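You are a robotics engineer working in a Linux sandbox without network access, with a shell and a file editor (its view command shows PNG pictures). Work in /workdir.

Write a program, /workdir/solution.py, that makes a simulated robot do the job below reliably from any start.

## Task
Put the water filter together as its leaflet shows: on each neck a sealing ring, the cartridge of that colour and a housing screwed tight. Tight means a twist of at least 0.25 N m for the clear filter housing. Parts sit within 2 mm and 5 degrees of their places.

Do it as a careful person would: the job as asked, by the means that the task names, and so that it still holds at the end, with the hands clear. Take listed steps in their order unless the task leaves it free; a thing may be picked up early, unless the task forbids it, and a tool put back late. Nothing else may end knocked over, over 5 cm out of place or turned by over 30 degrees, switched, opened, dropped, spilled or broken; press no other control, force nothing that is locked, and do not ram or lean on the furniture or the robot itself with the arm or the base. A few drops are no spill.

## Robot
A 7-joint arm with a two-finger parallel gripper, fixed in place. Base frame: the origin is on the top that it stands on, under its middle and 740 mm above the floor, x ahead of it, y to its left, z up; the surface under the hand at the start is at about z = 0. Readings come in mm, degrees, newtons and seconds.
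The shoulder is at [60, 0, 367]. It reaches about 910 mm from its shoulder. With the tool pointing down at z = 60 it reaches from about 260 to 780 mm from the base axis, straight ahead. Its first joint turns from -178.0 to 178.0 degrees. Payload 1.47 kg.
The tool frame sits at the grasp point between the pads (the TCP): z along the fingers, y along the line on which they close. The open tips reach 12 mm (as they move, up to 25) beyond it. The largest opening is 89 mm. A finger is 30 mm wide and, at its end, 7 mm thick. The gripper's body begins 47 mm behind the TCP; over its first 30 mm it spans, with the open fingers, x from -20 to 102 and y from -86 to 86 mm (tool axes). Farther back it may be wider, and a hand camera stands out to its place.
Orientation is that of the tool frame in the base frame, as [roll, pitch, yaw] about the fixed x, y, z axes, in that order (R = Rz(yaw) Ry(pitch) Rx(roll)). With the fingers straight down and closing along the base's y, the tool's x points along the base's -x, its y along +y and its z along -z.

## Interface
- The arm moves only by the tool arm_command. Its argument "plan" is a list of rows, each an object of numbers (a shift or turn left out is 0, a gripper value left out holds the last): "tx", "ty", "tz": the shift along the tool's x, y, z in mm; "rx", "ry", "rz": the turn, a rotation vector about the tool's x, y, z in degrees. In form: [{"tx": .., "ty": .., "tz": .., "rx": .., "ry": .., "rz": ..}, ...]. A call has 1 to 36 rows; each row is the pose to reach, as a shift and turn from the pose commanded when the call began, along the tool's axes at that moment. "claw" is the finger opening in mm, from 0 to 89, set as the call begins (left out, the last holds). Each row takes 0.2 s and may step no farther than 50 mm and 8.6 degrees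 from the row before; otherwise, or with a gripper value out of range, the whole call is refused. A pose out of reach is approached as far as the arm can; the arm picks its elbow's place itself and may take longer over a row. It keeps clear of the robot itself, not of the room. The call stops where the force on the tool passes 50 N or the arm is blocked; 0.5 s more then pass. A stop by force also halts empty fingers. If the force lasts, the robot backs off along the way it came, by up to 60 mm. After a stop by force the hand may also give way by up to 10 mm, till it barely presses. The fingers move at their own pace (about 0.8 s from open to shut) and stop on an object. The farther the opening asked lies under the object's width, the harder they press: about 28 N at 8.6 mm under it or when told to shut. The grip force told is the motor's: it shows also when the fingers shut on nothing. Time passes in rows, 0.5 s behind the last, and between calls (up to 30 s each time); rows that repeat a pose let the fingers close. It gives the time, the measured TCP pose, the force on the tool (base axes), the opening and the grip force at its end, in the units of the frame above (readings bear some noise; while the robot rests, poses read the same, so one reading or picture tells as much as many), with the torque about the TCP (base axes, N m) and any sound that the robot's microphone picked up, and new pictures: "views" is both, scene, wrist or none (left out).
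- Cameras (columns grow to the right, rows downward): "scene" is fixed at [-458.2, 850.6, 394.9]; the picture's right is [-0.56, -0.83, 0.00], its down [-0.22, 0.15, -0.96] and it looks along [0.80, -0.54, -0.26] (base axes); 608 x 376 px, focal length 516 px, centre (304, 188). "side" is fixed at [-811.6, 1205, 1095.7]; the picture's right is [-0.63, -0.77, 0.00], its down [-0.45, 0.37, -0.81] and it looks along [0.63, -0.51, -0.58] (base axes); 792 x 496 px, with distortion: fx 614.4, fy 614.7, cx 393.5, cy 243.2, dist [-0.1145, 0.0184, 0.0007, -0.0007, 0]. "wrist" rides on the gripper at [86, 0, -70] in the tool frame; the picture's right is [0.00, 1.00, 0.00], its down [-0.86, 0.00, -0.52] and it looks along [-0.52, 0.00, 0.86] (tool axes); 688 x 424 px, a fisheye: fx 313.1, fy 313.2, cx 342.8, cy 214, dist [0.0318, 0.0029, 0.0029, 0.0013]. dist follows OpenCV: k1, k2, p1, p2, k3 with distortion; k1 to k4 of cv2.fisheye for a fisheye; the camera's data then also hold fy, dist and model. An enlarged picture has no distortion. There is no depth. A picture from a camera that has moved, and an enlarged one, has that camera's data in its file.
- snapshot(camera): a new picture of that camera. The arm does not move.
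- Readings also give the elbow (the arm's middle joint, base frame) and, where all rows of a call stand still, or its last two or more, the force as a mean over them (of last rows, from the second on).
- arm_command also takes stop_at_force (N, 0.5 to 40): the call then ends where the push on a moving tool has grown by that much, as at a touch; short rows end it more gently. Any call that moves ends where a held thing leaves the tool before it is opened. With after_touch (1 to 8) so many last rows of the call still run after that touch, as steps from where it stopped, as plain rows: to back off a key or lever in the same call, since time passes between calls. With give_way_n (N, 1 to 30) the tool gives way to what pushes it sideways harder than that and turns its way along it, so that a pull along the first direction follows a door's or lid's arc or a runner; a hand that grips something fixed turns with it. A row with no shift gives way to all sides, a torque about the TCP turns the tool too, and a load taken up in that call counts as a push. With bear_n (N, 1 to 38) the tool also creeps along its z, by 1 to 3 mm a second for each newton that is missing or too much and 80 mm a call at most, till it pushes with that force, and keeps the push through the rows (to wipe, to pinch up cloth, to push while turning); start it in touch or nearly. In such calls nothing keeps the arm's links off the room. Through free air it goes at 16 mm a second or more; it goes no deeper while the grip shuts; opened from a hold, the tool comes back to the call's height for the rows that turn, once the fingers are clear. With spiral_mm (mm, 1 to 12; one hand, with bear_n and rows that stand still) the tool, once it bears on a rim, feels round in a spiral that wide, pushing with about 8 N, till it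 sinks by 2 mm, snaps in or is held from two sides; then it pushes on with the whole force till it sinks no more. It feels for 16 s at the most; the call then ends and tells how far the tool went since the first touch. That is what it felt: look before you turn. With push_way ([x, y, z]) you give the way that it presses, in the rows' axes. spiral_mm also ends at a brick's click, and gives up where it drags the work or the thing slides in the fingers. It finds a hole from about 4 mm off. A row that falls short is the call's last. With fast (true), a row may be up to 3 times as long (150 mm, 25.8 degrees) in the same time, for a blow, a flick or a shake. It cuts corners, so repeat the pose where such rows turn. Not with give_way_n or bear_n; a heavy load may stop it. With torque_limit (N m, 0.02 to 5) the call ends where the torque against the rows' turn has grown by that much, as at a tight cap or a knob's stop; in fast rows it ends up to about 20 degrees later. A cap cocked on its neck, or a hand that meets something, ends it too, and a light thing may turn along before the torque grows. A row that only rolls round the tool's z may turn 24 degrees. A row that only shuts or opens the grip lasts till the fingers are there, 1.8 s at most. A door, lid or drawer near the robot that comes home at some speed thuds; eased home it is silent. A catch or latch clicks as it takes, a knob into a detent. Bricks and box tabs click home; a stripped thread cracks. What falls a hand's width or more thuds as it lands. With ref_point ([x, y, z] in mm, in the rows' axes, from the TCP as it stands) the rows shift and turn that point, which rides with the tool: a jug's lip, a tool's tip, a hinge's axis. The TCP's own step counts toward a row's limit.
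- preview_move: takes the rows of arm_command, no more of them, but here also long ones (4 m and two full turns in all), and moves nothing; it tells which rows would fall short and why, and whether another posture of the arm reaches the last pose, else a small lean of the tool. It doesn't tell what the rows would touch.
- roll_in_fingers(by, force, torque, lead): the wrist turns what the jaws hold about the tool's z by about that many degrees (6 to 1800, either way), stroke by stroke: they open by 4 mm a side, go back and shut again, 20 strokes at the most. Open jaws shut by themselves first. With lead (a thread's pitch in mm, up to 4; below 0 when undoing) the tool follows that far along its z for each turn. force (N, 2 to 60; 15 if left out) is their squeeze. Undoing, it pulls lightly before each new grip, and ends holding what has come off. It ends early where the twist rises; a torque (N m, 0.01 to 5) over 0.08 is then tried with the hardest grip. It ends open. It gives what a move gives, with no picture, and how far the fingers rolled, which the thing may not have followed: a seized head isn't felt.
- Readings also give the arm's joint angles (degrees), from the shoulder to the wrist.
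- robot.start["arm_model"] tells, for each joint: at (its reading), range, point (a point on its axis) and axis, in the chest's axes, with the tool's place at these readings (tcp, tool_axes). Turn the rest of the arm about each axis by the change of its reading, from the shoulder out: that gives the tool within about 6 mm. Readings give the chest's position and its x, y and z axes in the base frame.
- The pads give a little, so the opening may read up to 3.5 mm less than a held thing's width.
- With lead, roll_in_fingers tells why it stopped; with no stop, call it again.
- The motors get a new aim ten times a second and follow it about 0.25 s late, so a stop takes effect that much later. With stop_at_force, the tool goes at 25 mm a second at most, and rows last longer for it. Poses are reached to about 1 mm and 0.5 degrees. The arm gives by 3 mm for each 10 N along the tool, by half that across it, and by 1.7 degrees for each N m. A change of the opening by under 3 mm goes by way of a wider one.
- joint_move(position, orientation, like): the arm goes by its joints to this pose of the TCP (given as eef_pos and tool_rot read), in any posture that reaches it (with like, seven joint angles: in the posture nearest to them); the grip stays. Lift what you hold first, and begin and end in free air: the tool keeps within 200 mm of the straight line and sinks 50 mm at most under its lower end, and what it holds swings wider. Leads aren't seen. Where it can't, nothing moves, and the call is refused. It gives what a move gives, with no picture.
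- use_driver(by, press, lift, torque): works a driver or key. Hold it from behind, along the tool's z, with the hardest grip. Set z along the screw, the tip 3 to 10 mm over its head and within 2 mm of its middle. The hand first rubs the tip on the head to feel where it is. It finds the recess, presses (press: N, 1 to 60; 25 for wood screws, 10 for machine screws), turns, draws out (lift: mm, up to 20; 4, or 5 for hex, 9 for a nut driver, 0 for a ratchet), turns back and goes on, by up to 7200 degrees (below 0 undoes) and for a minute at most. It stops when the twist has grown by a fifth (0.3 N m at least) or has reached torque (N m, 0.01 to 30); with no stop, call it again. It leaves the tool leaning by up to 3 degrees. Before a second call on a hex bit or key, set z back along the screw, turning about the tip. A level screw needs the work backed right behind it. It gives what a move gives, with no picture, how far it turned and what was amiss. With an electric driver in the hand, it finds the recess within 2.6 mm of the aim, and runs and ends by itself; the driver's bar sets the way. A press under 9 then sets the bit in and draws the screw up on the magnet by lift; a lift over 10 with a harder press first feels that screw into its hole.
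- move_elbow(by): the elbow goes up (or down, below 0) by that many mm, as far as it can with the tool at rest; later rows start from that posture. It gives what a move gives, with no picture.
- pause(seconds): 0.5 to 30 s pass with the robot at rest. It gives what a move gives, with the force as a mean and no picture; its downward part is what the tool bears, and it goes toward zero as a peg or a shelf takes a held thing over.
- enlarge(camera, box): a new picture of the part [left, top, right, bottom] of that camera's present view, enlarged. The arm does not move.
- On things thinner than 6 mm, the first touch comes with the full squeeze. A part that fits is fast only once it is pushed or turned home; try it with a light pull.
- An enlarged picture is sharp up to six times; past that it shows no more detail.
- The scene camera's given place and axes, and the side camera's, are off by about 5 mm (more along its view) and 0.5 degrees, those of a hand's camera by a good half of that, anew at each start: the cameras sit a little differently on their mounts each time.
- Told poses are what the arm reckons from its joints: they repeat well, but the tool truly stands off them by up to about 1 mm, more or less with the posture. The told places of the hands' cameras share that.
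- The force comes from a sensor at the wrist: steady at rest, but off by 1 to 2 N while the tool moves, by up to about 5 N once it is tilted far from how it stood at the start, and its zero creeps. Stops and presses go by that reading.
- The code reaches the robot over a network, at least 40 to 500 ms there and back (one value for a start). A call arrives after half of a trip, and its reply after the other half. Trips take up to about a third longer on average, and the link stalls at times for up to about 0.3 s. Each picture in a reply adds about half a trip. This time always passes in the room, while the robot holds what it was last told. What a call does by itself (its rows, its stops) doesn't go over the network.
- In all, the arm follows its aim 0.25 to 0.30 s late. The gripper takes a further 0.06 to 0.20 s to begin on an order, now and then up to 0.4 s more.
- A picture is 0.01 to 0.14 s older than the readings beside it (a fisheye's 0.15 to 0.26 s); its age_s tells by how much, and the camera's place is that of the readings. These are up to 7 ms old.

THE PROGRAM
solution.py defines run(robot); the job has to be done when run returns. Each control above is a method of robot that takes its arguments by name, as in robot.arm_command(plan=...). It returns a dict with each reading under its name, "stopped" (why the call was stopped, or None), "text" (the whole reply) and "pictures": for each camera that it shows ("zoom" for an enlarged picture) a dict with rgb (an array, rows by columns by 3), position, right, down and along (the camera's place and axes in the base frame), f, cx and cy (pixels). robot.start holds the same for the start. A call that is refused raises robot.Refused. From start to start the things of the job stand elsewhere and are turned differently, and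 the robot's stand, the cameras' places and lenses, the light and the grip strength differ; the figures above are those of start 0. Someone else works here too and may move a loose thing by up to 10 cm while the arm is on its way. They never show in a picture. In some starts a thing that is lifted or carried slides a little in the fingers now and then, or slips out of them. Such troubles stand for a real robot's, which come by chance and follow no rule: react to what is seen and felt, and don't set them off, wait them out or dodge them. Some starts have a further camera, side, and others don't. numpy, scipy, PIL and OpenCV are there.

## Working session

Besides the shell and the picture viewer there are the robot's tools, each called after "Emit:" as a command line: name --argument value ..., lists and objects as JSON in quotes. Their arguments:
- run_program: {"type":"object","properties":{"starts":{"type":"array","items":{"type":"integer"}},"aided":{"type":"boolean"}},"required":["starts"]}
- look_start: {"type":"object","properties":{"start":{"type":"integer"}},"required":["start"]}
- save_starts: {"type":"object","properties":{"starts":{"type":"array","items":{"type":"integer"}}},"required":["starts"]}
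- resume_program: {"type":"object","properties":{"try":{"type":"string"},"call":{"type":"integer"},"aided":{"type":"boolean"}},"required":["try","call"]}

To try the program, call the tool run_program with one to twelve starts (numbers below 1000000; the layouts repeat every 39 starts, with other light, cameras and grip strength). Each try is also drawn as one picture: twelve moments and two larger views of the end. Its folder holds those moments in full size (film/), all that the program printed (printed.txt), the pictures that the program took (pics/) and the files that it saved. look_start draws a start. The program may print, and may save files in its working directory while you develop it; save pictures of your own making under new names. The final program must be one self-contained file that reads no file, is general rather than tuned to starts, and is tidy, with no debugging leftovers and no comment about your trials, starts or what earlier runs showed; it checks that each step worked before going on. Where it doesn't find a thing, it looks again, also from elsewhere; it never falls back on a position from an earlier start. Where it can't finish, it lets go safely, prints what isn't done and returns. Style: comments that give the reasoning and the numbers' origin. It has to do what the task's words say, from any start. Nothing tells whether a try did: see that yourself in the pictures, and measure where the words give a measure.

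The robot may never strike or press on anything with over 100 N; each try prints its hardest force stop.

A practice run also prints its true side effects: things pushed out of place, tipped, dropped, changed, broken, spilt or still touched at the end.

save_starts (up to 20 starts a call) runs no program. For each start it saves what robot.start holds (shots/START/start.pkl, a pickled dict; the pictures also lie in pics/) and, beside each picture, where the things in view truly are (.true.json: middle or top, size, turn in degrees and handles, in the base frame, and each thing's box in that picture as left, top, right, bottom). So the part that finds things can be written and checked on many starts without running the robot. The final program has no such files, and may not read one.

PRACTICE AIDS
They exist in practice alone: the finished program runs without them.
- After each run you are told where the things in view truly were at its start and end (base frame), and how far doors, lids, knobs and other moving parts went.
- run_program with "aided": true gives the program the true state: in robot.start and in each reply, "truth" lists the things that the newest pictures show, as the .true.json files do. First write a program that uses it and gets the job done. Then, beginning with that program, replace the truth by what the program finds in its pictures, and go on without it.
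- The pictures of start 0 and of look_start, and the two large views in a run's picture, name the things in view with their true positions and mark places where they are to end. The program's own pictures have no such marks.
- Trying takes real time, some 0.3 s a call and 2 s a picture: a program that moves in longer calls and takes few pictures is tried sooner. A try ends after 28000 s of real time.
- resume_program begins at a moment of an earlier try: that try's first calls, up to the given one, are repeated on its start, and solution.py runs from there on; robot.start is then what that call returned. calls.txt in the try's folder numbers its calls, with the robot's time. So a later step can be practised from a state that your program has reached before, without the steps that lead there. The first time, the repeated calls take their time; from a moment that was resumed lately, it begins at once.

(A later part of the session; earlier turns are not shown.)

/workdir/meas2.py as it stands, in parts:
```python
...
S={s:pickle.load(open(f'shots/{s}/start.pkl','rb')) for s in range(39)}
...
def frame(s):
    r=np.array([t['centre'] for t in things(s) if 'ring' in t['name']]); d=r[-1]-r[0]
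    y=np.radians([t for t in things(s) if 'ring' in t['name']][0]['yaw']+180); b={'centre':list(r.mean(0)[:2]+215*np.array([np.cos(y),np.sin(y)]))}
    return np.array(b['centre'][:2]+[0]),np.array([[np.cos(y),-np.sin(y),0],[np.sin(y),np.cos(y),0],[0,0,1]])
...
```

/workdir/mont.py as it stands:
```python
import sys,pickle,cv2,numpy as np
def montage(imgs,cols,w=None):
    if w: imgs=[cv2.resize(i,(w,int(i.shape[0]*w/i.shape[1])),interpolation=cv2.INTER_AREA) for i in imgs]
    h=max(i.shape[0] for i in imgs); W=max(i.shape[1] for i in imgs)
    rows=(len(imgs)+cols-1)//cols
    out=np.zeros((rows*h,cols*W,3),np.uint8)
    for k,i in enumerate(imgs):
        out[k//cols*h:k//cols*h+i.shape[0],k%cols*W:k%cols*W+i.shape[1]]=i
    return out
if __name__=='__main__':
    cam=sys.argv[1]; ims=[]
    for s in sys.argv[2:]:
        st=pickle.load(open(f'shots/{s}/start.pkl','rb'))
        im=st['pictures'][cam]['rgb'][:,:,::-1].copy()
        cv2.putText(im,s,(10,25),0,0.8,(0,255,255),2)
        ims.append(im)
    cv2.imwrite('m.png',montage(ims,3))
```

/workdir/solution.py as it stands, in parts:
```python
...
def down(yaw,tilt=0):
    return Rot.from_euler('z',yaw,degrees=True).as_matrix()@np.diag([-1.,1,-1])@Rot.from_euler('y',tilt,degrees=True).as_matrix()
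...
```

View /workdir/m.png

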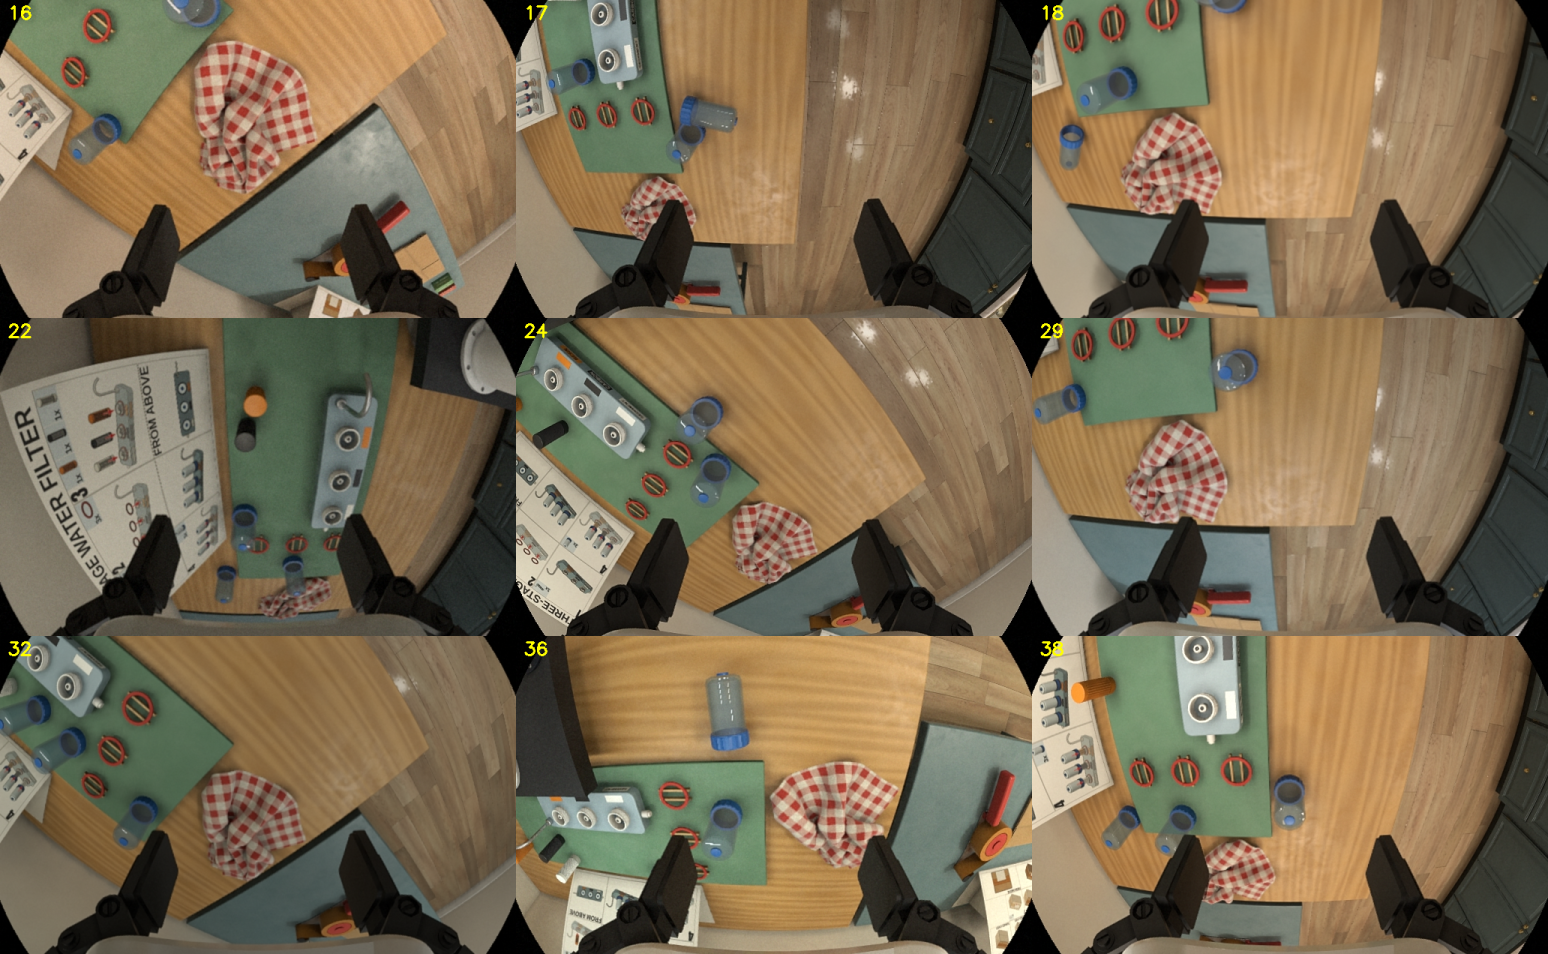

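```bash
mkdir -p /workdir/src; cd /workdir
cat > src/1_common.py <<'E'
"""Puts a three-stage water filter together: rings, then cartridges, then housings.

Lengths are in mm and angles in degrees. The sizes below are those of the kit and of
the robot, measured on close-up pictures and by touch; all places are found by sight.
"""
import itertools

import cv2
import numpy as np
from scipy.ndimage import map_coordinates
from scipy.optimize import least_squares, minimize
from scipy.spatial.transform import Rotation

UP = np.array([0.0, 0.0, 1.0])

# The green parts board. Its frame has x along it and y away from the robot.
BOARD_HALF = np.array([370.0, 150.0])
BOARD_TOP = 12.0
RAIL_TOP = 20.0
TABLE_HALF = np.array([620.0, 395.0])

# The filter base. Its frame is under the middle neck, with x toward the tap.
DECK = 40.0
RIM = 56.0
NECK_X = (-85.0, 0.0, 85.0)
NECK_INNER, NECK_OUTER, THREAD_RADIUS = 17.8, 20.0, 20.8
LABEL_Y, LABEL_HALF = -40.0, np.array([20.0, 7.0])
BODY_LOW, BODY_HIGH = np.array([-132.0, -52.0]), np.array([160.0, 40.0])
TAP = np.array([[148.0, 21, 40], [148, 21, 112], [160, 21, 136], [185, 21, 144], [208, 21, 127]])
PITCH = 2.0

# The parts: outer radius and length. A part's axis points up once it is fitted.
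COLOURS = ("white", "black", "orange")
SIZE = {"ring": (26.5, 4.0), "housing": (25.5, 102.0), **{c: (16.0, 80.0) for c in COLOURS}}
RING_INNER = 21.4
COLLAR_LENGTH, TUBE_RADIUS, BUTTON_RADIUS, BUTTON_LENGTH = 17.0, 24.5, 8.0, 4.0

# The leaflet is an A3 card leaning back on a foot.
LEAFLET_HALF, LEAFLET_RUN, LEAFLET_HEIGHT, LEAFLET_DEPTH = 210.0, 130.0, 265.0, 195.0

# The robot's first axis, the plate that it stands on and the camera mast on that plate.
AXIS = np.array([60.0, 0.0, 0.0])
PLATE_LOW, PLATE_HIGH = np.array([-142.0, -122.0, 75.0]), np.array([142.0, 235.0, 120.0])
MAST = np.array([-94.0, 186.0])


class Trouble(Exception):
    """A step did not work; the caller looks again and retries."""


def unit(v):
    v = np.asarray(v, float)
    return v / (np.linalg.norm(v, axis=-1, keepdims=True) + 1e-12)


def turn(rotation_vector):
    return cv2.Rodrigues(np.radians(np.asarray(rotation_vector, float)))[0]


def turn_of(matrix):
    return Rotation.from_matrix(matrix).as_rotvec(degrees=True)


def swing(a, b):
    """The smallest rotation that takes the direction a to the direction b."""
    normal = np.cross(a, b)
    return turn(unit(normal) * np.degrees(np.arctan2(np.linalg.norm(normal), a @ b)))


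def angle_between(a, b):
    return float(np.degrees(np.arccos(np.clip(unit(a) @ unit(b), -1, 1))))


def wrap(angle):
    return (angle + 180.0) % 360.0 - 180.0


def heading(angle):
    return np.array([np.cos(np.radians(angle)), np.sin(np.radians(angle)), 0.0])


def bearing(v):
    return float(np.degrees(np.arctan2(v[1], v[0])))


def flat_distance(a, b):
    return float(np.hypot(a[0] - b[0], a[1] - b[1]))


def circle(count):
    angles = np.linspace(0, 2 * np.pi, count, endpoint=False)
    return np.c_[np.cos(angles), np.sin(angles), np.zeros(count)]


def grid(*axes):
    return np.stack(np.meshgrid(*axes, indexing="ij"), -1).reshape(-1, len(axes)).astype(float)


class Pose:
    """A place and an orientation; calling it takes local points to the outer frame."""

    def __init__(self, p=(0, 0, 0), rot=None):
        self.p = np.array(p, float)
        self.rot = np.eye(3) if rot is None else np.array(rot, float)

    @classmethod
    def flat(cls, x, y, yaw):
        return cls((x, y, 0), turn(UP * yaw))

    @classmethod
    def along(cls, p, axis):
        axis = unit(axis)
        return cls(p, swing(UP, axis) if axis[2] > -0.999 else np.diag([1.0, -1.0, -1.0]))

    @classmethod
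    def read(cls, reply):
        return cls(reply["eef_pos"], Rotation.from_euler("xyz", reply["tool_rot"], degrees=True).as_matrix())

    def __call__(self, points):
        return np.asarray(points, float) @ self.rot.T + self.p

    def __matmul__(self, other):
        return Pose(self(other.p), self.rot @ other.rot)

    def local(self, points):
        return (np.asarray(points, float) - self.p) @ self.rot

    def inverse(self):
        return Pose(-self.p @ self.rot, self.rot.T)

    def shifted(self, by):
        return Pose(self.p + by, self.rot)

    @property
    def z(self):
        return self.rot[:, 2]

    @property
    def yaw(self):
        return bearing(self.rot[:, 0])


class Part:
    """A ring, a housing or a cartridge (named by its colour); the pose is at its middle."""

    def __init__(self, kind, pose):
        self.kind, self.pose = kind, pose
        self.radius, self.length = SIZE[kind]
        # A lying cartridge looks the same from both ends until its bore has been seen.
        self.end_known = kind not in COLOURS

    @property
    def name(self):
        return self.kind + " cartridge" if self.kind in COLOURS else self.kind

    @property
    def tilt(self):
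        return angle_between(self.pose.z, UP)

    def end(self, sign):
        return self.pose((0, 0, sign * self.length / 2))

    def outline_points(self):
        rim = circle(16) * self.radius
        return self.pose(np.vstack([rim + UP * z for z in np.linspace(-1, 1, 5) * self.length / 2]))
E
cat > src/2_arm.py <<'E'


# ---------------------------------------------------------------- the arm

def tip_depth(opening):
    """How far the fingertips reach past the TCP: they swing on links 55 mm long."""
    return np.sqrt(55.0 ** 2 - (opening / 2 - 9.0) ** 2) - 29.9


def finger_balls(opening):
    """The fingers and their links as balls (x, y, z, radius) in the tool frame."""
    tip, half = tip_depth(opening), opening / 2
    balls = [(x, 3.5, up, 3.5) for x in (-11.5, -4, 4, 11.5) for up in (3.5, 11, 19, 27, 35)]
    balls += [(x, 8, up, 4.5) for x in (-6, 6) for up in (11, 20, 29)]
    balls += [(x, out, up, 9) for x in (-7, 7) for out, up in ((11, 44), (19, 53), (26, 62), (32, 76))]
    return np.array([(x, side * (half + out), tip - up, r) for side in (-1, 1) for x, out, up, r in balls])


# The gripper's body, its cable box, the flange, and the camera on its strut.
PALM_BALLS = np.array(
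    [(x, y, -57, 10) for x in (-12, 0, 12) for y in (-38, -19, 0, 19, 38)]
    + [(x, y, z, 22) for x in (-15, 15) for y in (-28, 0, 28) for z in (-80, -105, -130)]
    + [(-40, 0, z, 20) for z in (-98, -120)] + [(0, 0, -168, 52)]
    + [(91, 0, -79, 21), (70, 0, -98, 9), (55, 0, -110, 9)], float)


def placed(balls, pose):
    return np.c_[pose(balls[:, :3]), balls[:, 3]]


def tool_down(side, lean=0.0):
    """Fingers down, the camera toward the bearing `side`; lean swings the fingers that way."""
    return turn(UP * side) @ np.diag([1.0, -1.0, -1.0]) @ turn((0, lean, 0))


def lean_and_twist(pose):
    """Splits an orientation into a lean and the camera's bearing from straight outward.

    The last joint reads about minus that twist, so it must not be taken through 180.
    """
    lean = swing(-UP, pose.z)
    return turn_of(lean), wrap(bearing(lean.T @ pose.rot[:, 0]) - bearing(pose.p - AXIS))


def straight(start, goal, step, angle_step=7.5):
    """Poses along a straight line, the start left out."""
    rotation = turn_of(start.rot.T @ goal.rot)
    count = int(np.ceil(max(np.linalg.norm(goal.p - start.p) / step, np.linalg.norm(rotation) / angle_step, 1e-6)))
    return [Pose(start.p + (goal.p - start.p) * s, start.rot @ turn(rotation * s))
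            for s in np.arange(1, count + 1) / count]


def sweep(start, goal, step):
    """Poses from start to goal that bend round the robot's column and spare the last joint."""
    ends = [pose.p - AXIS for pose in (start, goal)]
    nearest = min(np.hypot(*ends[0][:2]), np.hypot(*ends[1][:2]), 330.0)
    (lean0, twist0), (lean1, twist1) = lean_and_twist(start), lean_and_twist(goal)

    def at(s):
        p = ends[0] + (ends[1] - ends[0]) * s
        p[:2] *= max(1.0, nearest / np.hypot(*p[:2]))
        return Pose(p + AXIS, turn(lean0 + (lean1 - lean0) * s) @ tool_down(bearing(p) + twist0 + (twist1 - twist0) * s))

    shares = np.linspace(0, 1, 41)
    poses = [at(s) for s in shares]
    rows = np.cumsum([0] + [max(np.linalg.norm(b.p - a.p) / step, np.linalg.norm(turn_of(a.rot.T @ b.rot)) / 7.5, 1e-6)
                            for a, b in zip(poses, poses[1:])])
    count = int(np.ceil(rows[-1]))
    return [at(s) for s in np.interp(np.arange(1, count + 1) / count * rows[-1], rows, shares)]


class Kinematics:
    """The arm's joints, to tell beforehand what is in reach and where the links would be."""

    def __init__(self, start):
        model = start["arm_model"]
        chest = Pose(start["chest position"], np.transpose(start["chest axes"]))
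        self.at = np.array(model["at"], float)
        self.limits = np.array(model["range"], float)
        self.points = chest(model["point"])
        self.axes = unit(np.array(model["axis"]) @ chest.rot.T)
        self.tool = Pose.read(start)

    def chain(self, joints):
        rot, shift, points, axes = np.eye(3), np.zeros(3), [], []
        for point, axis, angle in zip(self.points, self.axes, joints - self.at):
            points.append(rot @ point + shift)
            axes.append(rot @ axis)
            rot = rot @ turn(axis * angle)
            shift = points[-1] - rot @ point
        return np.array(points), np.array(axes), Pose(shift, rot) @ self.tool

    def solve(self, pose, joints, rounds=12):
        """Damped least squares from `joints`, drawn to the elbow-up posture; None if out of reach."""
        joints = np.array(joints, float)
        for _ in range(rounds):
            points, axes, tool = self.chain(joints)
            # A turn of one radian is weighed like a shift of 200 mm.
            error = np.r_[pose.p - tool.p, cv2.Rodrigues(pose.rot @ tool.rot.T)[0].ravel() * 200]
            if np.linalg.norm(error) < 1.0:
                return joints
            jacobian = np.hstack([np.cross(axes, tool.p - points), axes * 200]).T
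            inverse = jacobian.T @ np.linalg.inv(jacobian @ jacobian.T + 60 * np.eye(6))
            rest = np.radians([0, 0, -0.1 * joints[2], 0, 0, 0, 0])
            change = np.degrees(inverse @ (error - jacobian @ rest) + rest)
            joints += change * min(1.0, 25.0 / np.abs(change).max())
            joints = np.clip(joints, self.limits[:, 0] + 3, self.limits[:, 1] - 3)
        return None

    def posture(self, pose):
        """The elbow-up joints for a pose, reached by leaning over from fingers straight down."""
        side = bearing(pose.p - AXIS)
        seed = np.array([side, 15, 0, 125, 0, 40, np.clip(-lean_and_twist(pose)[1], -170, 170)])
        path = sweep(self.chain(seed)[2], pose, 200.0)
        track = self.track(path[2::3] + [pose], seed)
        return None if track is None else track[-1]

    def track(self, path, joints):
        found = []
        for pose in path:
            joints = self.solve(pose, joints)
            if joints is None:
                return None
            found.append(joints)
        return found

    def link_balls(self, joints):
        """The wrist and the forearm, which runs back along the fifth axis."""
        points, axes, tool = self.chain(joints)
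        forearm = [np.r_[points[5] - axes[4] * back, 68] for back in range(0, 301, 60)]
        return np.array(forearm + [np.r_[tool((0, 0, -z)), 50] for z in (205, 245)])


class Arm:
    """Sends poses of the base frame to the robot and keeps the latest readings."""

    def __init__(self, robot):
        self.robot = robot
        self.kinematics = Kinematics(robot.start)
        self.reply = robot.start
        self.aim = Pose.read(robot.start)
        self.hold_width = None

    @property
    def pose(self):
        return Pose.read(self.reply)

    @property
    def joints(self):
        return np.array(self.reply["joint angles"], float)

    @property
    def opening(self):
        return self.reply["gripper_width"]

    def rows(self, poses):
        rows, last = [], np.zeros(3)
        for pose in poses:
            rotation = turn_of(self.aim.rot.T @ pose.rot)
            # Past half a turn the vector flips; the long way round keeps the rows continuous.
            other = rotation - 360 * unit(rotation)
            last = other if np.linalg.norm(other - last) < np.linalg.norm(rotation - last) else rotation
            values = np.r_[self.aim.local(pose.p), last]
            rows.append(dict(zip(("tx", "ty", "tz", "rx", "ry", "rz"), map(float, values))))
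        return rows

    def can_follow(self, poses):
        picked = [poses[i] for i in sorted(set(np.linspace(0, len(poses) - 1, 36).round().astype(int)))]
        try:
            return "fall short" not in self.robot.preview_move(plan=self.rows(picked))["text"]
        except self.robot.Refused:
            return False

    def take_reply(self, reply):
        """Notes a reply; the fingers close further as soon as a held part has left them."""
        self.reply = reply
        if self.hold_width is not None and self.opening < self.hold_width - 4:
            self.hold_width = None
            self.aim = self.pose
            raise Trouble("the part slipped out of the fingers")

    def send(self, poses, **options):
        """Follows the poses; returns why it stopped early, or None."""
        for first in range(0, len(poses), 36):
            chunk = poses[first:first + 36]
            reply = self.robot.arm_command(plan=self.rows(chunk), **options)
            self.aim = Pose.read(reply) if reply["stopped"] else chunk[-1]
            self.take_reply(reply)
            if reply["stopped"]:
                return reply["stopped"]
        return None

    def follow(self, poses, **options):
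        """Follows the poses through free air and comes to rest, so that pictures are sharp."""
        stopped = self.send(poses + poses[-1:], **options)
        if stopped or np.linalg.norm(self.pose.p - poses[-1].p) > 8:
            self.aim = self.pose
            raise Trouble("the arm did not arrive: %s" % (stopped or "it fell short"))

    def go(self, goal, step=30.0, **options):
        self.follow(straight(self.aim, goal, step), **options)

    def settle(self, goal):
        """Goes to a pose and takes out what the joints' friction leaves, about a millimetre."""
        self.go(goal, 15.0)
        for _ in range(2):
            if np.linalg.norm(self.pose.p - goal.p) > 0.4:
                self.aim = self.pose
                self.go(goal)

    def feel(self, goal, force, step=2.0):
        """Goes toward a pose till something pushes back; True if it did."""
        return self.send(straight(self.aim, goal, step) + [goal], stop_at_force=force) is not None

    def claw(self, opening):
        self.hold_width = None
        self.send([self.aim], claw=float(opening))

    def rejoin(self):
        """After a push the aim lies beyond the tool; in free air the two agree again."""
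        self.aim = self.pose
E
cat > src/3_room.py <<'E'


# ---------------------------------------------------------------- room to move

def box_distance(points, low, high):
    outside = np.maximum(low - points, points - high)
    return np.linalg.norm(np.maximum(outside, 0), axis=-1) + np.minimum(outside.max(-1), 0)


def cylinder_distance(points, radius, low, high):
    outside = np.stack([np.hypot(points[:, 0], points[:, 1]) - radius,
                        np.maximum(low - points[:, 2], points[:, 2] - high)], -1)
    return np.linalg.norm(np.maximum(outside, 0), axis=-1) + np.minimum(outside.max(-1), 0)


def segment_distance(points, a, b):
    share = np.clip((points - a) @ (b - a) / ((b - a) @ (b - a)), 0, 1)
    return np.linalg.norm(points - a - share[:, None] * (b - a), axis=-1)


class Room:
    """What is known to stand around: the board, the base, the leaflet and the parts."""

    def __init__(self):
        self.board = self.base = self.leaflet = self.napkin = None
        self.loose = []
        self.fitted = []
        self.surveyed = False

    def neck(self, index, z=0.0):
        return self.base((NECK_X[index], 0, z))

    def floor(self, points):
        """The height of the table, the board or the base's deck under the points."""
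        points = np.atleast_2d(points)
        height = np.where((np.abs(self.board.local(points)[:, :2]) < BOARD_HALF).all(1), BOARD_TOP, 0.0)
        if self.base is not None:
            inside = self.base.local(points)[:, :2]
            height[((inside > BODY_LOW) & (inside < BODY_HIGH)).all(1)] = DECK
        return height

    def support_distance(self, points):
        """The distance from what parts rest on: the table, the board and the base with its necks."""
        on_board = self.board.local(points)
        found = [points[:, 2], box_distance(on_board, np.r_[-BOARD_HALF, -50], np.r_[BOARD_HALF, BOARD_TOP])]
        if self.base is not None:
            on_base = self.base.local(points)
            found.append(box_distance(on_base, np.r_[BODY_LOW, 0], np.r_[BODY_HIGH, DECK]))
            found += [cylinder_distance(on_base - (x, 0, 0), THREAD_RADIUS, 0, RIM) for x in NECK_X]
        return np.min(found, 0)

    def fixture_distance(self, points):
        """The distance from the robot's stand, the walls, the shelf, the tap, the leaflet and the napkin."""
        on_board = self.board.local(points)
        found = [box_distance(points, PLATE_LOW, PLATE_HIGH),
                 cylinder_distance(points - AXIS, 70, 100, 400),
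                 cylinder_distance(points - np.r_[MAST, 0], 35, 100, 1000),
                 TABLE_HALF[1] + 10 - on_board[:, 1], TABLE_HALF[0] + 10 - on_board[:, 0],
                 np.maximum(80 - on_board[:, 1], 735 - points[:, 2])]
        if not self.surveyed:
            found.append(points[:, 2] - LEAFLET_HEIGHT)
        if self.base is not None:
            on_base = self.base.local(points)
            found += [segment_distance(on_base, a, b) - 5 for a, b in zip(TAP, TAP[1:])]
        if self.leaflet is not None:
            x, y, z = self.leaflet.local(points).T
            face = (z * LEAFLET_RUN - y * LEAFLET_HEIGHT) / np.hypot(LEAFLET_RUN, LEAFLET_HEIGHT)
            gaps = np.stack([np.abs(x) - LEAFLET_HALF, np.max([face, y - LEAFLET_DEPTH, z - LEAFLET_HEIGHT], 0)], -1)
            found.append(np.linalg.norm(np.maximum(gaps, 0), axis=-1) + np.minimum(gaps.max(-1), 0))
        return np.min(found, 0)

    def clearance(self, balls, but=None, over_support=0.0):
        """The narrowest gap between the balls and the room, leaving out the part `but`.

        The supports' heights are known much better than the rest, so the caller may credit
        the gap to them with `over_support`.
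        """
        points = balls[:, :3]
        found = [self.fixture_distance(points), self.support_distance(points) + over_support]
        for part in self.loose + self.fitted:
            if part is not but:
                found.append(cylinder_distance(part.pose.local(points), part.radius, -part.length / 2, part.length / 2))
        return float((np.min(found, 0) - balls[:, 3]).min())
E
cat > src/4_sight.py <<'E'


# ---------------------------------------------------------------- pictures

class View:
    """One picture with its camera's model; `tool` is the hand's pose for wrist pictures."""

    def __init__(self, picture, tool=None, opening=None):
        self.rgb = picture["rgb"]
        u, _, v = np.linalg.svd(np.array([picture["right"], picture["down"], picture["along"]], float).T)
        self.told = self.pose = Pose(picture["position"], u @ v)
        self.focal = np.array([picture["f"], picture.get("fy", picture["f"])], float)
        self.centre = np.array([picture["cx"], picture["cy"]], float)
        self.model, self.lens = picture.get("model"), picture.get("dist")
        self.tool, self.opening = tool, opening
        self.size = np.array(self.rgb.shape[1::-1])

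    def correct(self, mount):
        """Applies the error of the camera's mount, a small pose in the tool frame."""
        self.pose = self.tool @ mount @ self.tool.inverse() @ self.told

    def bend(self, square):
        k = self.lens
        if self.model == "fisheye":
            return 1 + square * (k[0] + square * (k[1] + square * (k[2] + square * k[3])))
        return 1 + square * (k[0] + square * k[1]) if self.model else 1.0

    def pixels(self, points):
        """Where points show; those behind the camera or past the lens's range land far outside."""
        q = self.pose.local(points)
        across = np.hypot(q[..., :1], q[..., 1:2]) + 1e-9
        angle = np.minimum(np.arctan2(across, q[..., 2:]), 1.5)
        radius = angle if self.model == "fisheye" else np.tan(angle)
        return q[..., :2] / across * radius * self.bend(np.minimum(radius, 1.3) ** 2) * self.focal + self.centre

    def rays(self, pixels):
        q = (np.asarray(pixels, float) - self.centre) / self.focal
        bent = np.linalg.norm(q, axis=-1, keepdims=True) + 1e-9
        radius = bent
        for _ in range(6):
            radius = bent / self.bend(radius ** 2)
        angle = radius if self.model == "fisheye" else np.arctan(radius)
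        return np.concatenate([q / bent * np.sin(angle), np.cos(angle)], -1) @ self.pose.rot.T

    def on_level(self, pixels, z):
        rays = self.rays(pixels)
        return self.pose.p + rays * (z - self.pose.p[2]) / np.minimum(rays[..., 2:], -0.05)

    def shows(self, pixels, border=0):
        return ((pixels >= border) & (pixels <= self.size - 1 - border)).all(-1)

    def sample(self, image, pixels):
        """The image's values at the pixels, and 0 outside it."""
        flat = np.asarray(pixels, np.float32).reshape(-1, 2)
        padded = np.zeros((-(-len(flat) // 1024) * 1024, 2), np.float32)
        padded[:len(flat)] = np.clip(flat, -9, 9999)
        values = cv2.remap(image, padded.reshape(-1, 1024, 2), None, cv2.INTER_LINEAR)
        return values.reshape((-1,) + image.shape[2:])[:len(flat)].reshape(pixels.shape[:-1] + image.shape[2:])


def ramp(value, zero, one):
    return np.clip((value - zero) / (one - zero), 0, 1)


def greenness(rgb):
    r, g, b = np.moveaxis(cv2.GaussianBlur(rgb.astype(np.float32), (0, 0), 1.0) + 2, -1, 0)
    return ramp(np.minimum(g / r, g / b), 1.06, 1.14).astype(np.float32)


def find_board(views, guess=None):
    """Lays the green of all pictures on the board's plane and fits the board's rectangle to it."""
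    cell = 5.0
    steps = np.arange(-1000, 1000, cell)
    points = np.c_[grid(steps, steps), np.full(len(steps) ** 2, BOARD_TOP)]
    green, bare = np.zeros(len(points), np.float32), np.zeros(len(points), np.float32)
    for view in views:
        pixels = view.pixels(points)
        r, _, b = np.moveaxis(view.rgb.astype(np.float32) + 2, -1, 0)
        green += view.sample(greenness(view.rgb), pixels)
        # Bare wood tells where the board is not; anything else may be hiding it.
        bare += view.sample(ramp(r / b, 1.7, 2.0), pixels)
    evidence = ((green - bare) / np.maximum(green + bare, 1)).reshape(len(steps), -1)
    inside = np.c_[grid(*(np.linspace(-h + 3, h - 3, int(h / 4)) for h in BOARD_HALF)), np.zeros(92 * 37)]

    def misfit(x):
        cells = (Pose.flat(*x)(inside)[:, :2] - steps[0]) / cell
        return -map_coordinates(evidence, cells.T, order=1).mean()

    if guess is None:
        count, labels, stats, _ = cv2.connectedComponentsWithStats(
            cv2.morphologyEx((evidence > 0.4).astype(np.uint8), cv2.MORPH_CLOSE, np.ones((9, 9), np.uint8)))
        if count < 2:
            return None
        middle = np.argwhere(labels == 1 + stats[1:, cv2.CC_STAT_AREA].argmax()).mean(0) * cell + steps[0]
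        starts = sorted((np.r_[middle, yaw] for yaw in range(0, 180, 10)), key=misfit)[:3]
    else:
        starts = [np.r_[guess.p[:2], guess.yaw]]
    best = min((minimize(misfit, x, method="Nelder-Mead",
                         options={"initial_simplex": x + np.vstack([np.zeros(3), np.diag([50, 50, 8])]),
                                  "xatol": 0.3, "fatol": 1e-4}) for x in starts), key=lambda result: result.fun)
    if best.fun > -0.2:
        return None
    board = Pose.flat(*best.x)
    return board if board.local(AXIS)[1] < 0 else Pose.flat(*best.x + (0, 0, 180))
E
cat > build.sh <<'E'
#!/bin/bash
# usage: ./build.sh [extra files appended]
cd /workdir; cat src/[0-9]*.py > core.py; cat core.py "$@" > solution.py; python3 -m py_compile solution.py
E
chmod +x build.sh; ./build.sh; cat > t_board.py <<'E'
from core import *
import meas2,time
for s in range(39):
    st=meas2.S[s]; o,R=meas2.frame(s); out=[]
    for cams in (('scene','wrist','side'),('scene','wrist')):
        t=time.time(); b=find_board([View(st['pictures'][c]) for c in cams])
        out.append(None if b is None else (((b.p-o)@R)[:2].round().tolist(),round(wrap(b.yaw-bearing(R[:,0])))))
    m=Pose.read(st).inverse()@View(st['pictures']['wrist']).told
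    print(s,out,m.p.round(1),st['pictures']['wrist']['f'],st['pictures']['wrist']['rgb'].shape[:2],round(time.time()-t,1))
E
python3 t_board.py
```

```text
0 [([-3.0, -4.0], 0), ([-3.0, -5.0], 0)] [ 86.   1. -70.] 313.1 (424, 688) 0.1
1 [([-12.0, -6.0], 0), ([-6.0, -4.0], 0)] [ 86.  -1. -70.] 313.1 (424, 688) 0.1
2 [([-6.0, -4.0], 0), ([-5.0, -3.0], 0)] [ 87.  -1. -70.] 313.1 (424, 688) 0.1
3 [([-1.0, -1.0], -1), ([-4.0, -4.0], -1)] [ 86.   1. -70.] 313.1 (424, 688) 0.1
4 [([-7.0, 1.0], 0), ([-4.0, 1.0], 0)] [ 86.   1. -70.] 313.1 (424, 688) 0.1
5 [([1.0, -4.0], 0), ([3.0, -4.0], -1)] [ 86.   0. -70.] 313.1 (424, 688) 0.1
6 [([-7.0, -0.0], 0), ([8.0, 2.0], 1)] [ 85.  -0. -70.] 313.1 (424, 688) 0.1
7 [([0.0, -1.0], 0), ([3.0, 1.0], 0)] [ 85.   0. -70.] 313.1 (424, 688) 0.1
8 [([4.0, 2.0], 0), ([-7.0, 6.0], 1)] [ 87.   0. -70.] 313.1 (424, 688) 0.1
9 [([-13.0, -10.0], -1), ([-22.0, -20.0], -1)] [ 87.  -0. -70.] 313.1 (424, 688) 0.1
10 [([-7.0, -5.0], 0), ([-6.0, -4.0], 1)] [ 87.   1. -70.] 313.1 (424, 688) 0.1
11 [([2.0, 4.0], 0), ([-3.0, 6.0], 0)] [ 86.  -1. -70.] 313.1 (424, 688) 0.1
12 [([-4.0, -0.0], 0), ([-3.0, 5.0], 0)] [ 86.   1. -70.] 313.1 (424, 688) 0.1
13 [([5.0, 0.0], 0), ([4.0, 0.0], 0)] [ 86.  -1. -70.] 313.1 (424, 688) 0.1
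14 [([5.0, 5.0], 0), ([3.0, 7.0], 0)] [ 85.   1. -70.] 313.1 (424, 688) 0.1
15 [([1.0, -3.0], 0), ([2.0, -12.0], 0)] [ 86.  -1. -70.] 313.1 (424, 688) 0.1
16 [([0.0, 11.0], 1), ([0.0, 5.0], 1)] [ 87.  -0. -70.] 313.1 (424, 688) 0.2
17 [([2.0, -5.0], 0), ([8.0, -7.0], 0)] [ 87.  -0. -70.] 313.1 (424, 688) 0.1
18 [([-5.0, -3.0], 0), ([1.0, -10.0], 0)] [ 87.  -1. -70.] 313.1 (424, 688) 0.1
19 [([-6.0, 4.0], 0), ([-12.0, 4.0], 0)] [ 86.  -1. -70.] 313.1 (424, 688) 0.2
20 [([-3.0, -2.0], 0), ([-3.0, -5.0], 0)] [ 86.   0. -70.] 313.1 (424, 688) 0.1
21 [([-781.0, -975.0], 75), ([-781.0, -975.0], 75)] [ 86.   0. -70.] 313.1 (424, 688) 0.1
22 [([3.0, 6.0], 1), ([10.0, 7.0], 1)] [ 86.  -0. -70.] 313.1 (424, 688) 0.2
23 [([3.0, -1.0], 0), ([-8.0, 1.0], 1)] [ 85.   1. -70.] 313.1 (424, 688) 0.1
24 [([2.0, -4.0], 0), ([3.0, -6.0], 0)] [ 87.   0. -70.] 313.1 (424, 688) 0.2
25 [([1.0, 1.0], 0), ([3.0, 3.0], 0)] [ 87.  -0. -70.] 313.1 (424, 688) 0.1
26 [([-11.0, 10.0], 1), ([3.0, 14.0], 1)] [ 86.   0. -70.] 313.1 (424, 688) 0.2
27 [([-11.0, 1.0], 0), ([-19.0, 7.0], 0)] [ 85.   1. -70.] 313.1 (424, 688) 0.1
28 [([-4.0, 3.0], 0), ([2.0, -1.0], 0)] [ 86.  -1. -70.] 313.1 (424, 688) 0.1
29 [([2.0, -2.0], 0), ([2.0, 4.0], 0)] [ 87.   0. -70.] 313.1 (424, 688) 0.1
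30 [([-1.0, -1.0], 0), ([2.0, 2.0], 1)] [ 85.   0. -70.] 313.1 (424, 688) 0.1
31 [([-3.0, -2.0], 0), ([-4.0, -2.0], 0)] [ 86.   1. -70.] 313.1 (424, 688) 0.1
32 [([2.0, -3.0], 0), ([4.0, 8.0], 1)] [ 86.  -1. -70.] 313.1 (424, 688) 0.1
33 [([-2.0, -2.0], 0), ([-1.0, -1.0], 0)] [ 86.  -0. -70.] 313.1 (424, 688) 0.1
34 [([-7.0, -0.0], 0), ([-3.0, 5.0], 1)] [ 87.  -0. -70.] 313.1 (424, 688) 0.1
35 [([-4.0, 0.0], 0), ([-8.0, 6.0], 0)] [ 87.  -1. -70.] 313.1 (424, 688) 0.1
36 [([-9.0, 2.0], 0), ([-5.0, -1.0], 0)] [ 86.  -1. -70.] 313.1 (424, 688) 0.1
37 [([-3.0, -2.0], 0), ([-13.0, -2.0], 0)] [ 86.  -0. -70.] 313.1 (424, 688) 0.1
38 [([-6.0, 4.0], 0), ([-13.0, 0.0], 1)] [ 87.   1. -70.] 313.1 (424, 688) 0.1
```

```bash
cd /workdir; cat > t_col.py <<'E'
from core import *
import meas2
np.set_printoptions(suppress=True,precision=2,linewidth=150)
for c in ('scene','wrist','side'):
    G=[];Wd=[]
    for s in range(39):
        st=meas2.S[s]; o,R=meas2.frame(s); B=Pose(o,R); v=View(st['pictures'][c])
        def med(P):
            px=v.pixels(B(P)); px=px[v.shows(px)]
            if len(px)<30: return None
            x=v.sample(v.rgb,px).astype(float)+2; return x
        g=med(np.c_[grid(np.linspace(-360,360,40),np.linspace(-140,140,20)),np.full(800,12)])
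        w=med(np.c_[grid(np.linspace(-400,-100,40),np.linspace(-380,-200,20)),np.full(800,0)])
        if g is not None:
            g=g[g[:,1]>np.maximum(g[:,0],g[:,2])*1.03]; m=np.median(g,0); G.append([m[1]/m[0],m[1]/m[2],m[1]])
        if w is not None: m=np.median(w,0); Wd.append([m[0]/m[1],m[0]/m[2],m[0]])
    G=np.array(G);Wd=np.array(Wd); print(c,'board g/r g/b g',np.percentile(G,[0,50,100],axis=0).T.ravel(),'wood r/g r/b r',np.percentile(Wd,[5,50,100],axis=0).T.ravel())
st=meas2.S[21]
from mont import montage
cv2.imwrite('m.png',montage([x for c in ('scene','wrist') for x in (st['pictures'][c]['rgb'][:,:,::-1],cv2.cvtColor((greenness(st['pictures'][c]['rgb'])*255).astype(np.uint8),cv2.COLOR_GRAY2BGR))],4,400))
E
python3 t_col.py
```

```text
scene board g/r g/b g [  1.17   1.25   1.3    1.22   1.28   1.4   98.   120.   157.  ] wood r/g r/b r [  1.27   1.33   1.45   2.03   2.19   2.55 147.7  168.   225.  ]
wrist board g/r g/b g [  1.16   1.23   1.31   1.22   1.28   1.35  94.   130.   146.  ] wood r/g r/b r [  1.15   1.28   1.43   1.45   1.95   2.43 125.8  177.   211.5 ]
side board g/r g/b g [  1.14   1.24   1.31   1.22   1.28   1.39 105.   117.   159.  ] wood r/g r/b r [  1.16   1.31   1.43   1.5    2.1    2.56 142.4  162.   204.  ]
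```

View /workdir/m.png

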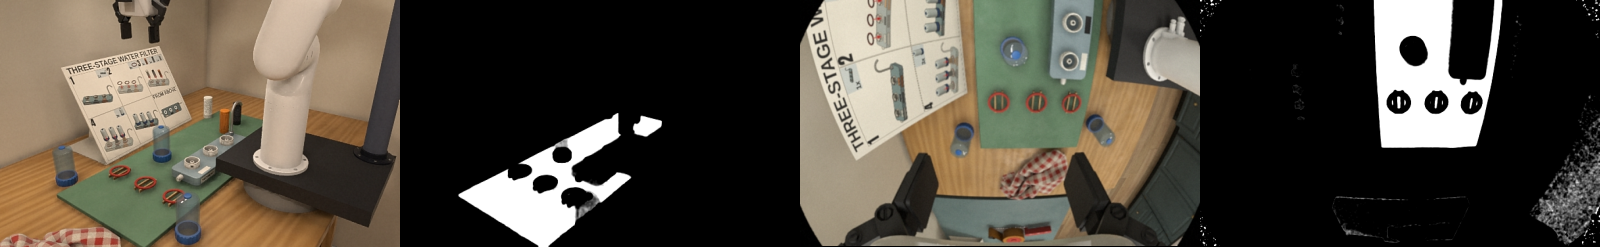

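```bash
cd /workdir && ls && cat build.sh && wc -l src/*.py
```

```text
__pycache__
build.sh
cal0.npy
core.py
dev.py
fit1.py
head.py
m.png
m1.png
meas.py
meas2.py
mont.py
pics
runs
shots
show.py
solution.py
src
start0
t_board.py
t_col.py
tab.py
#!/bin/bash
# usage: ./build.sh [extra files appended]
cd /workdir; cat src/[0-9]*.py > core.py; cat core.py "$@" > solution.py; python3 -m py_compile solution.py
  165 src/1_common.py
  221 src/2_arm.py
   83 src/3_room.py
  104 src/4_sight.py
  573 total
```

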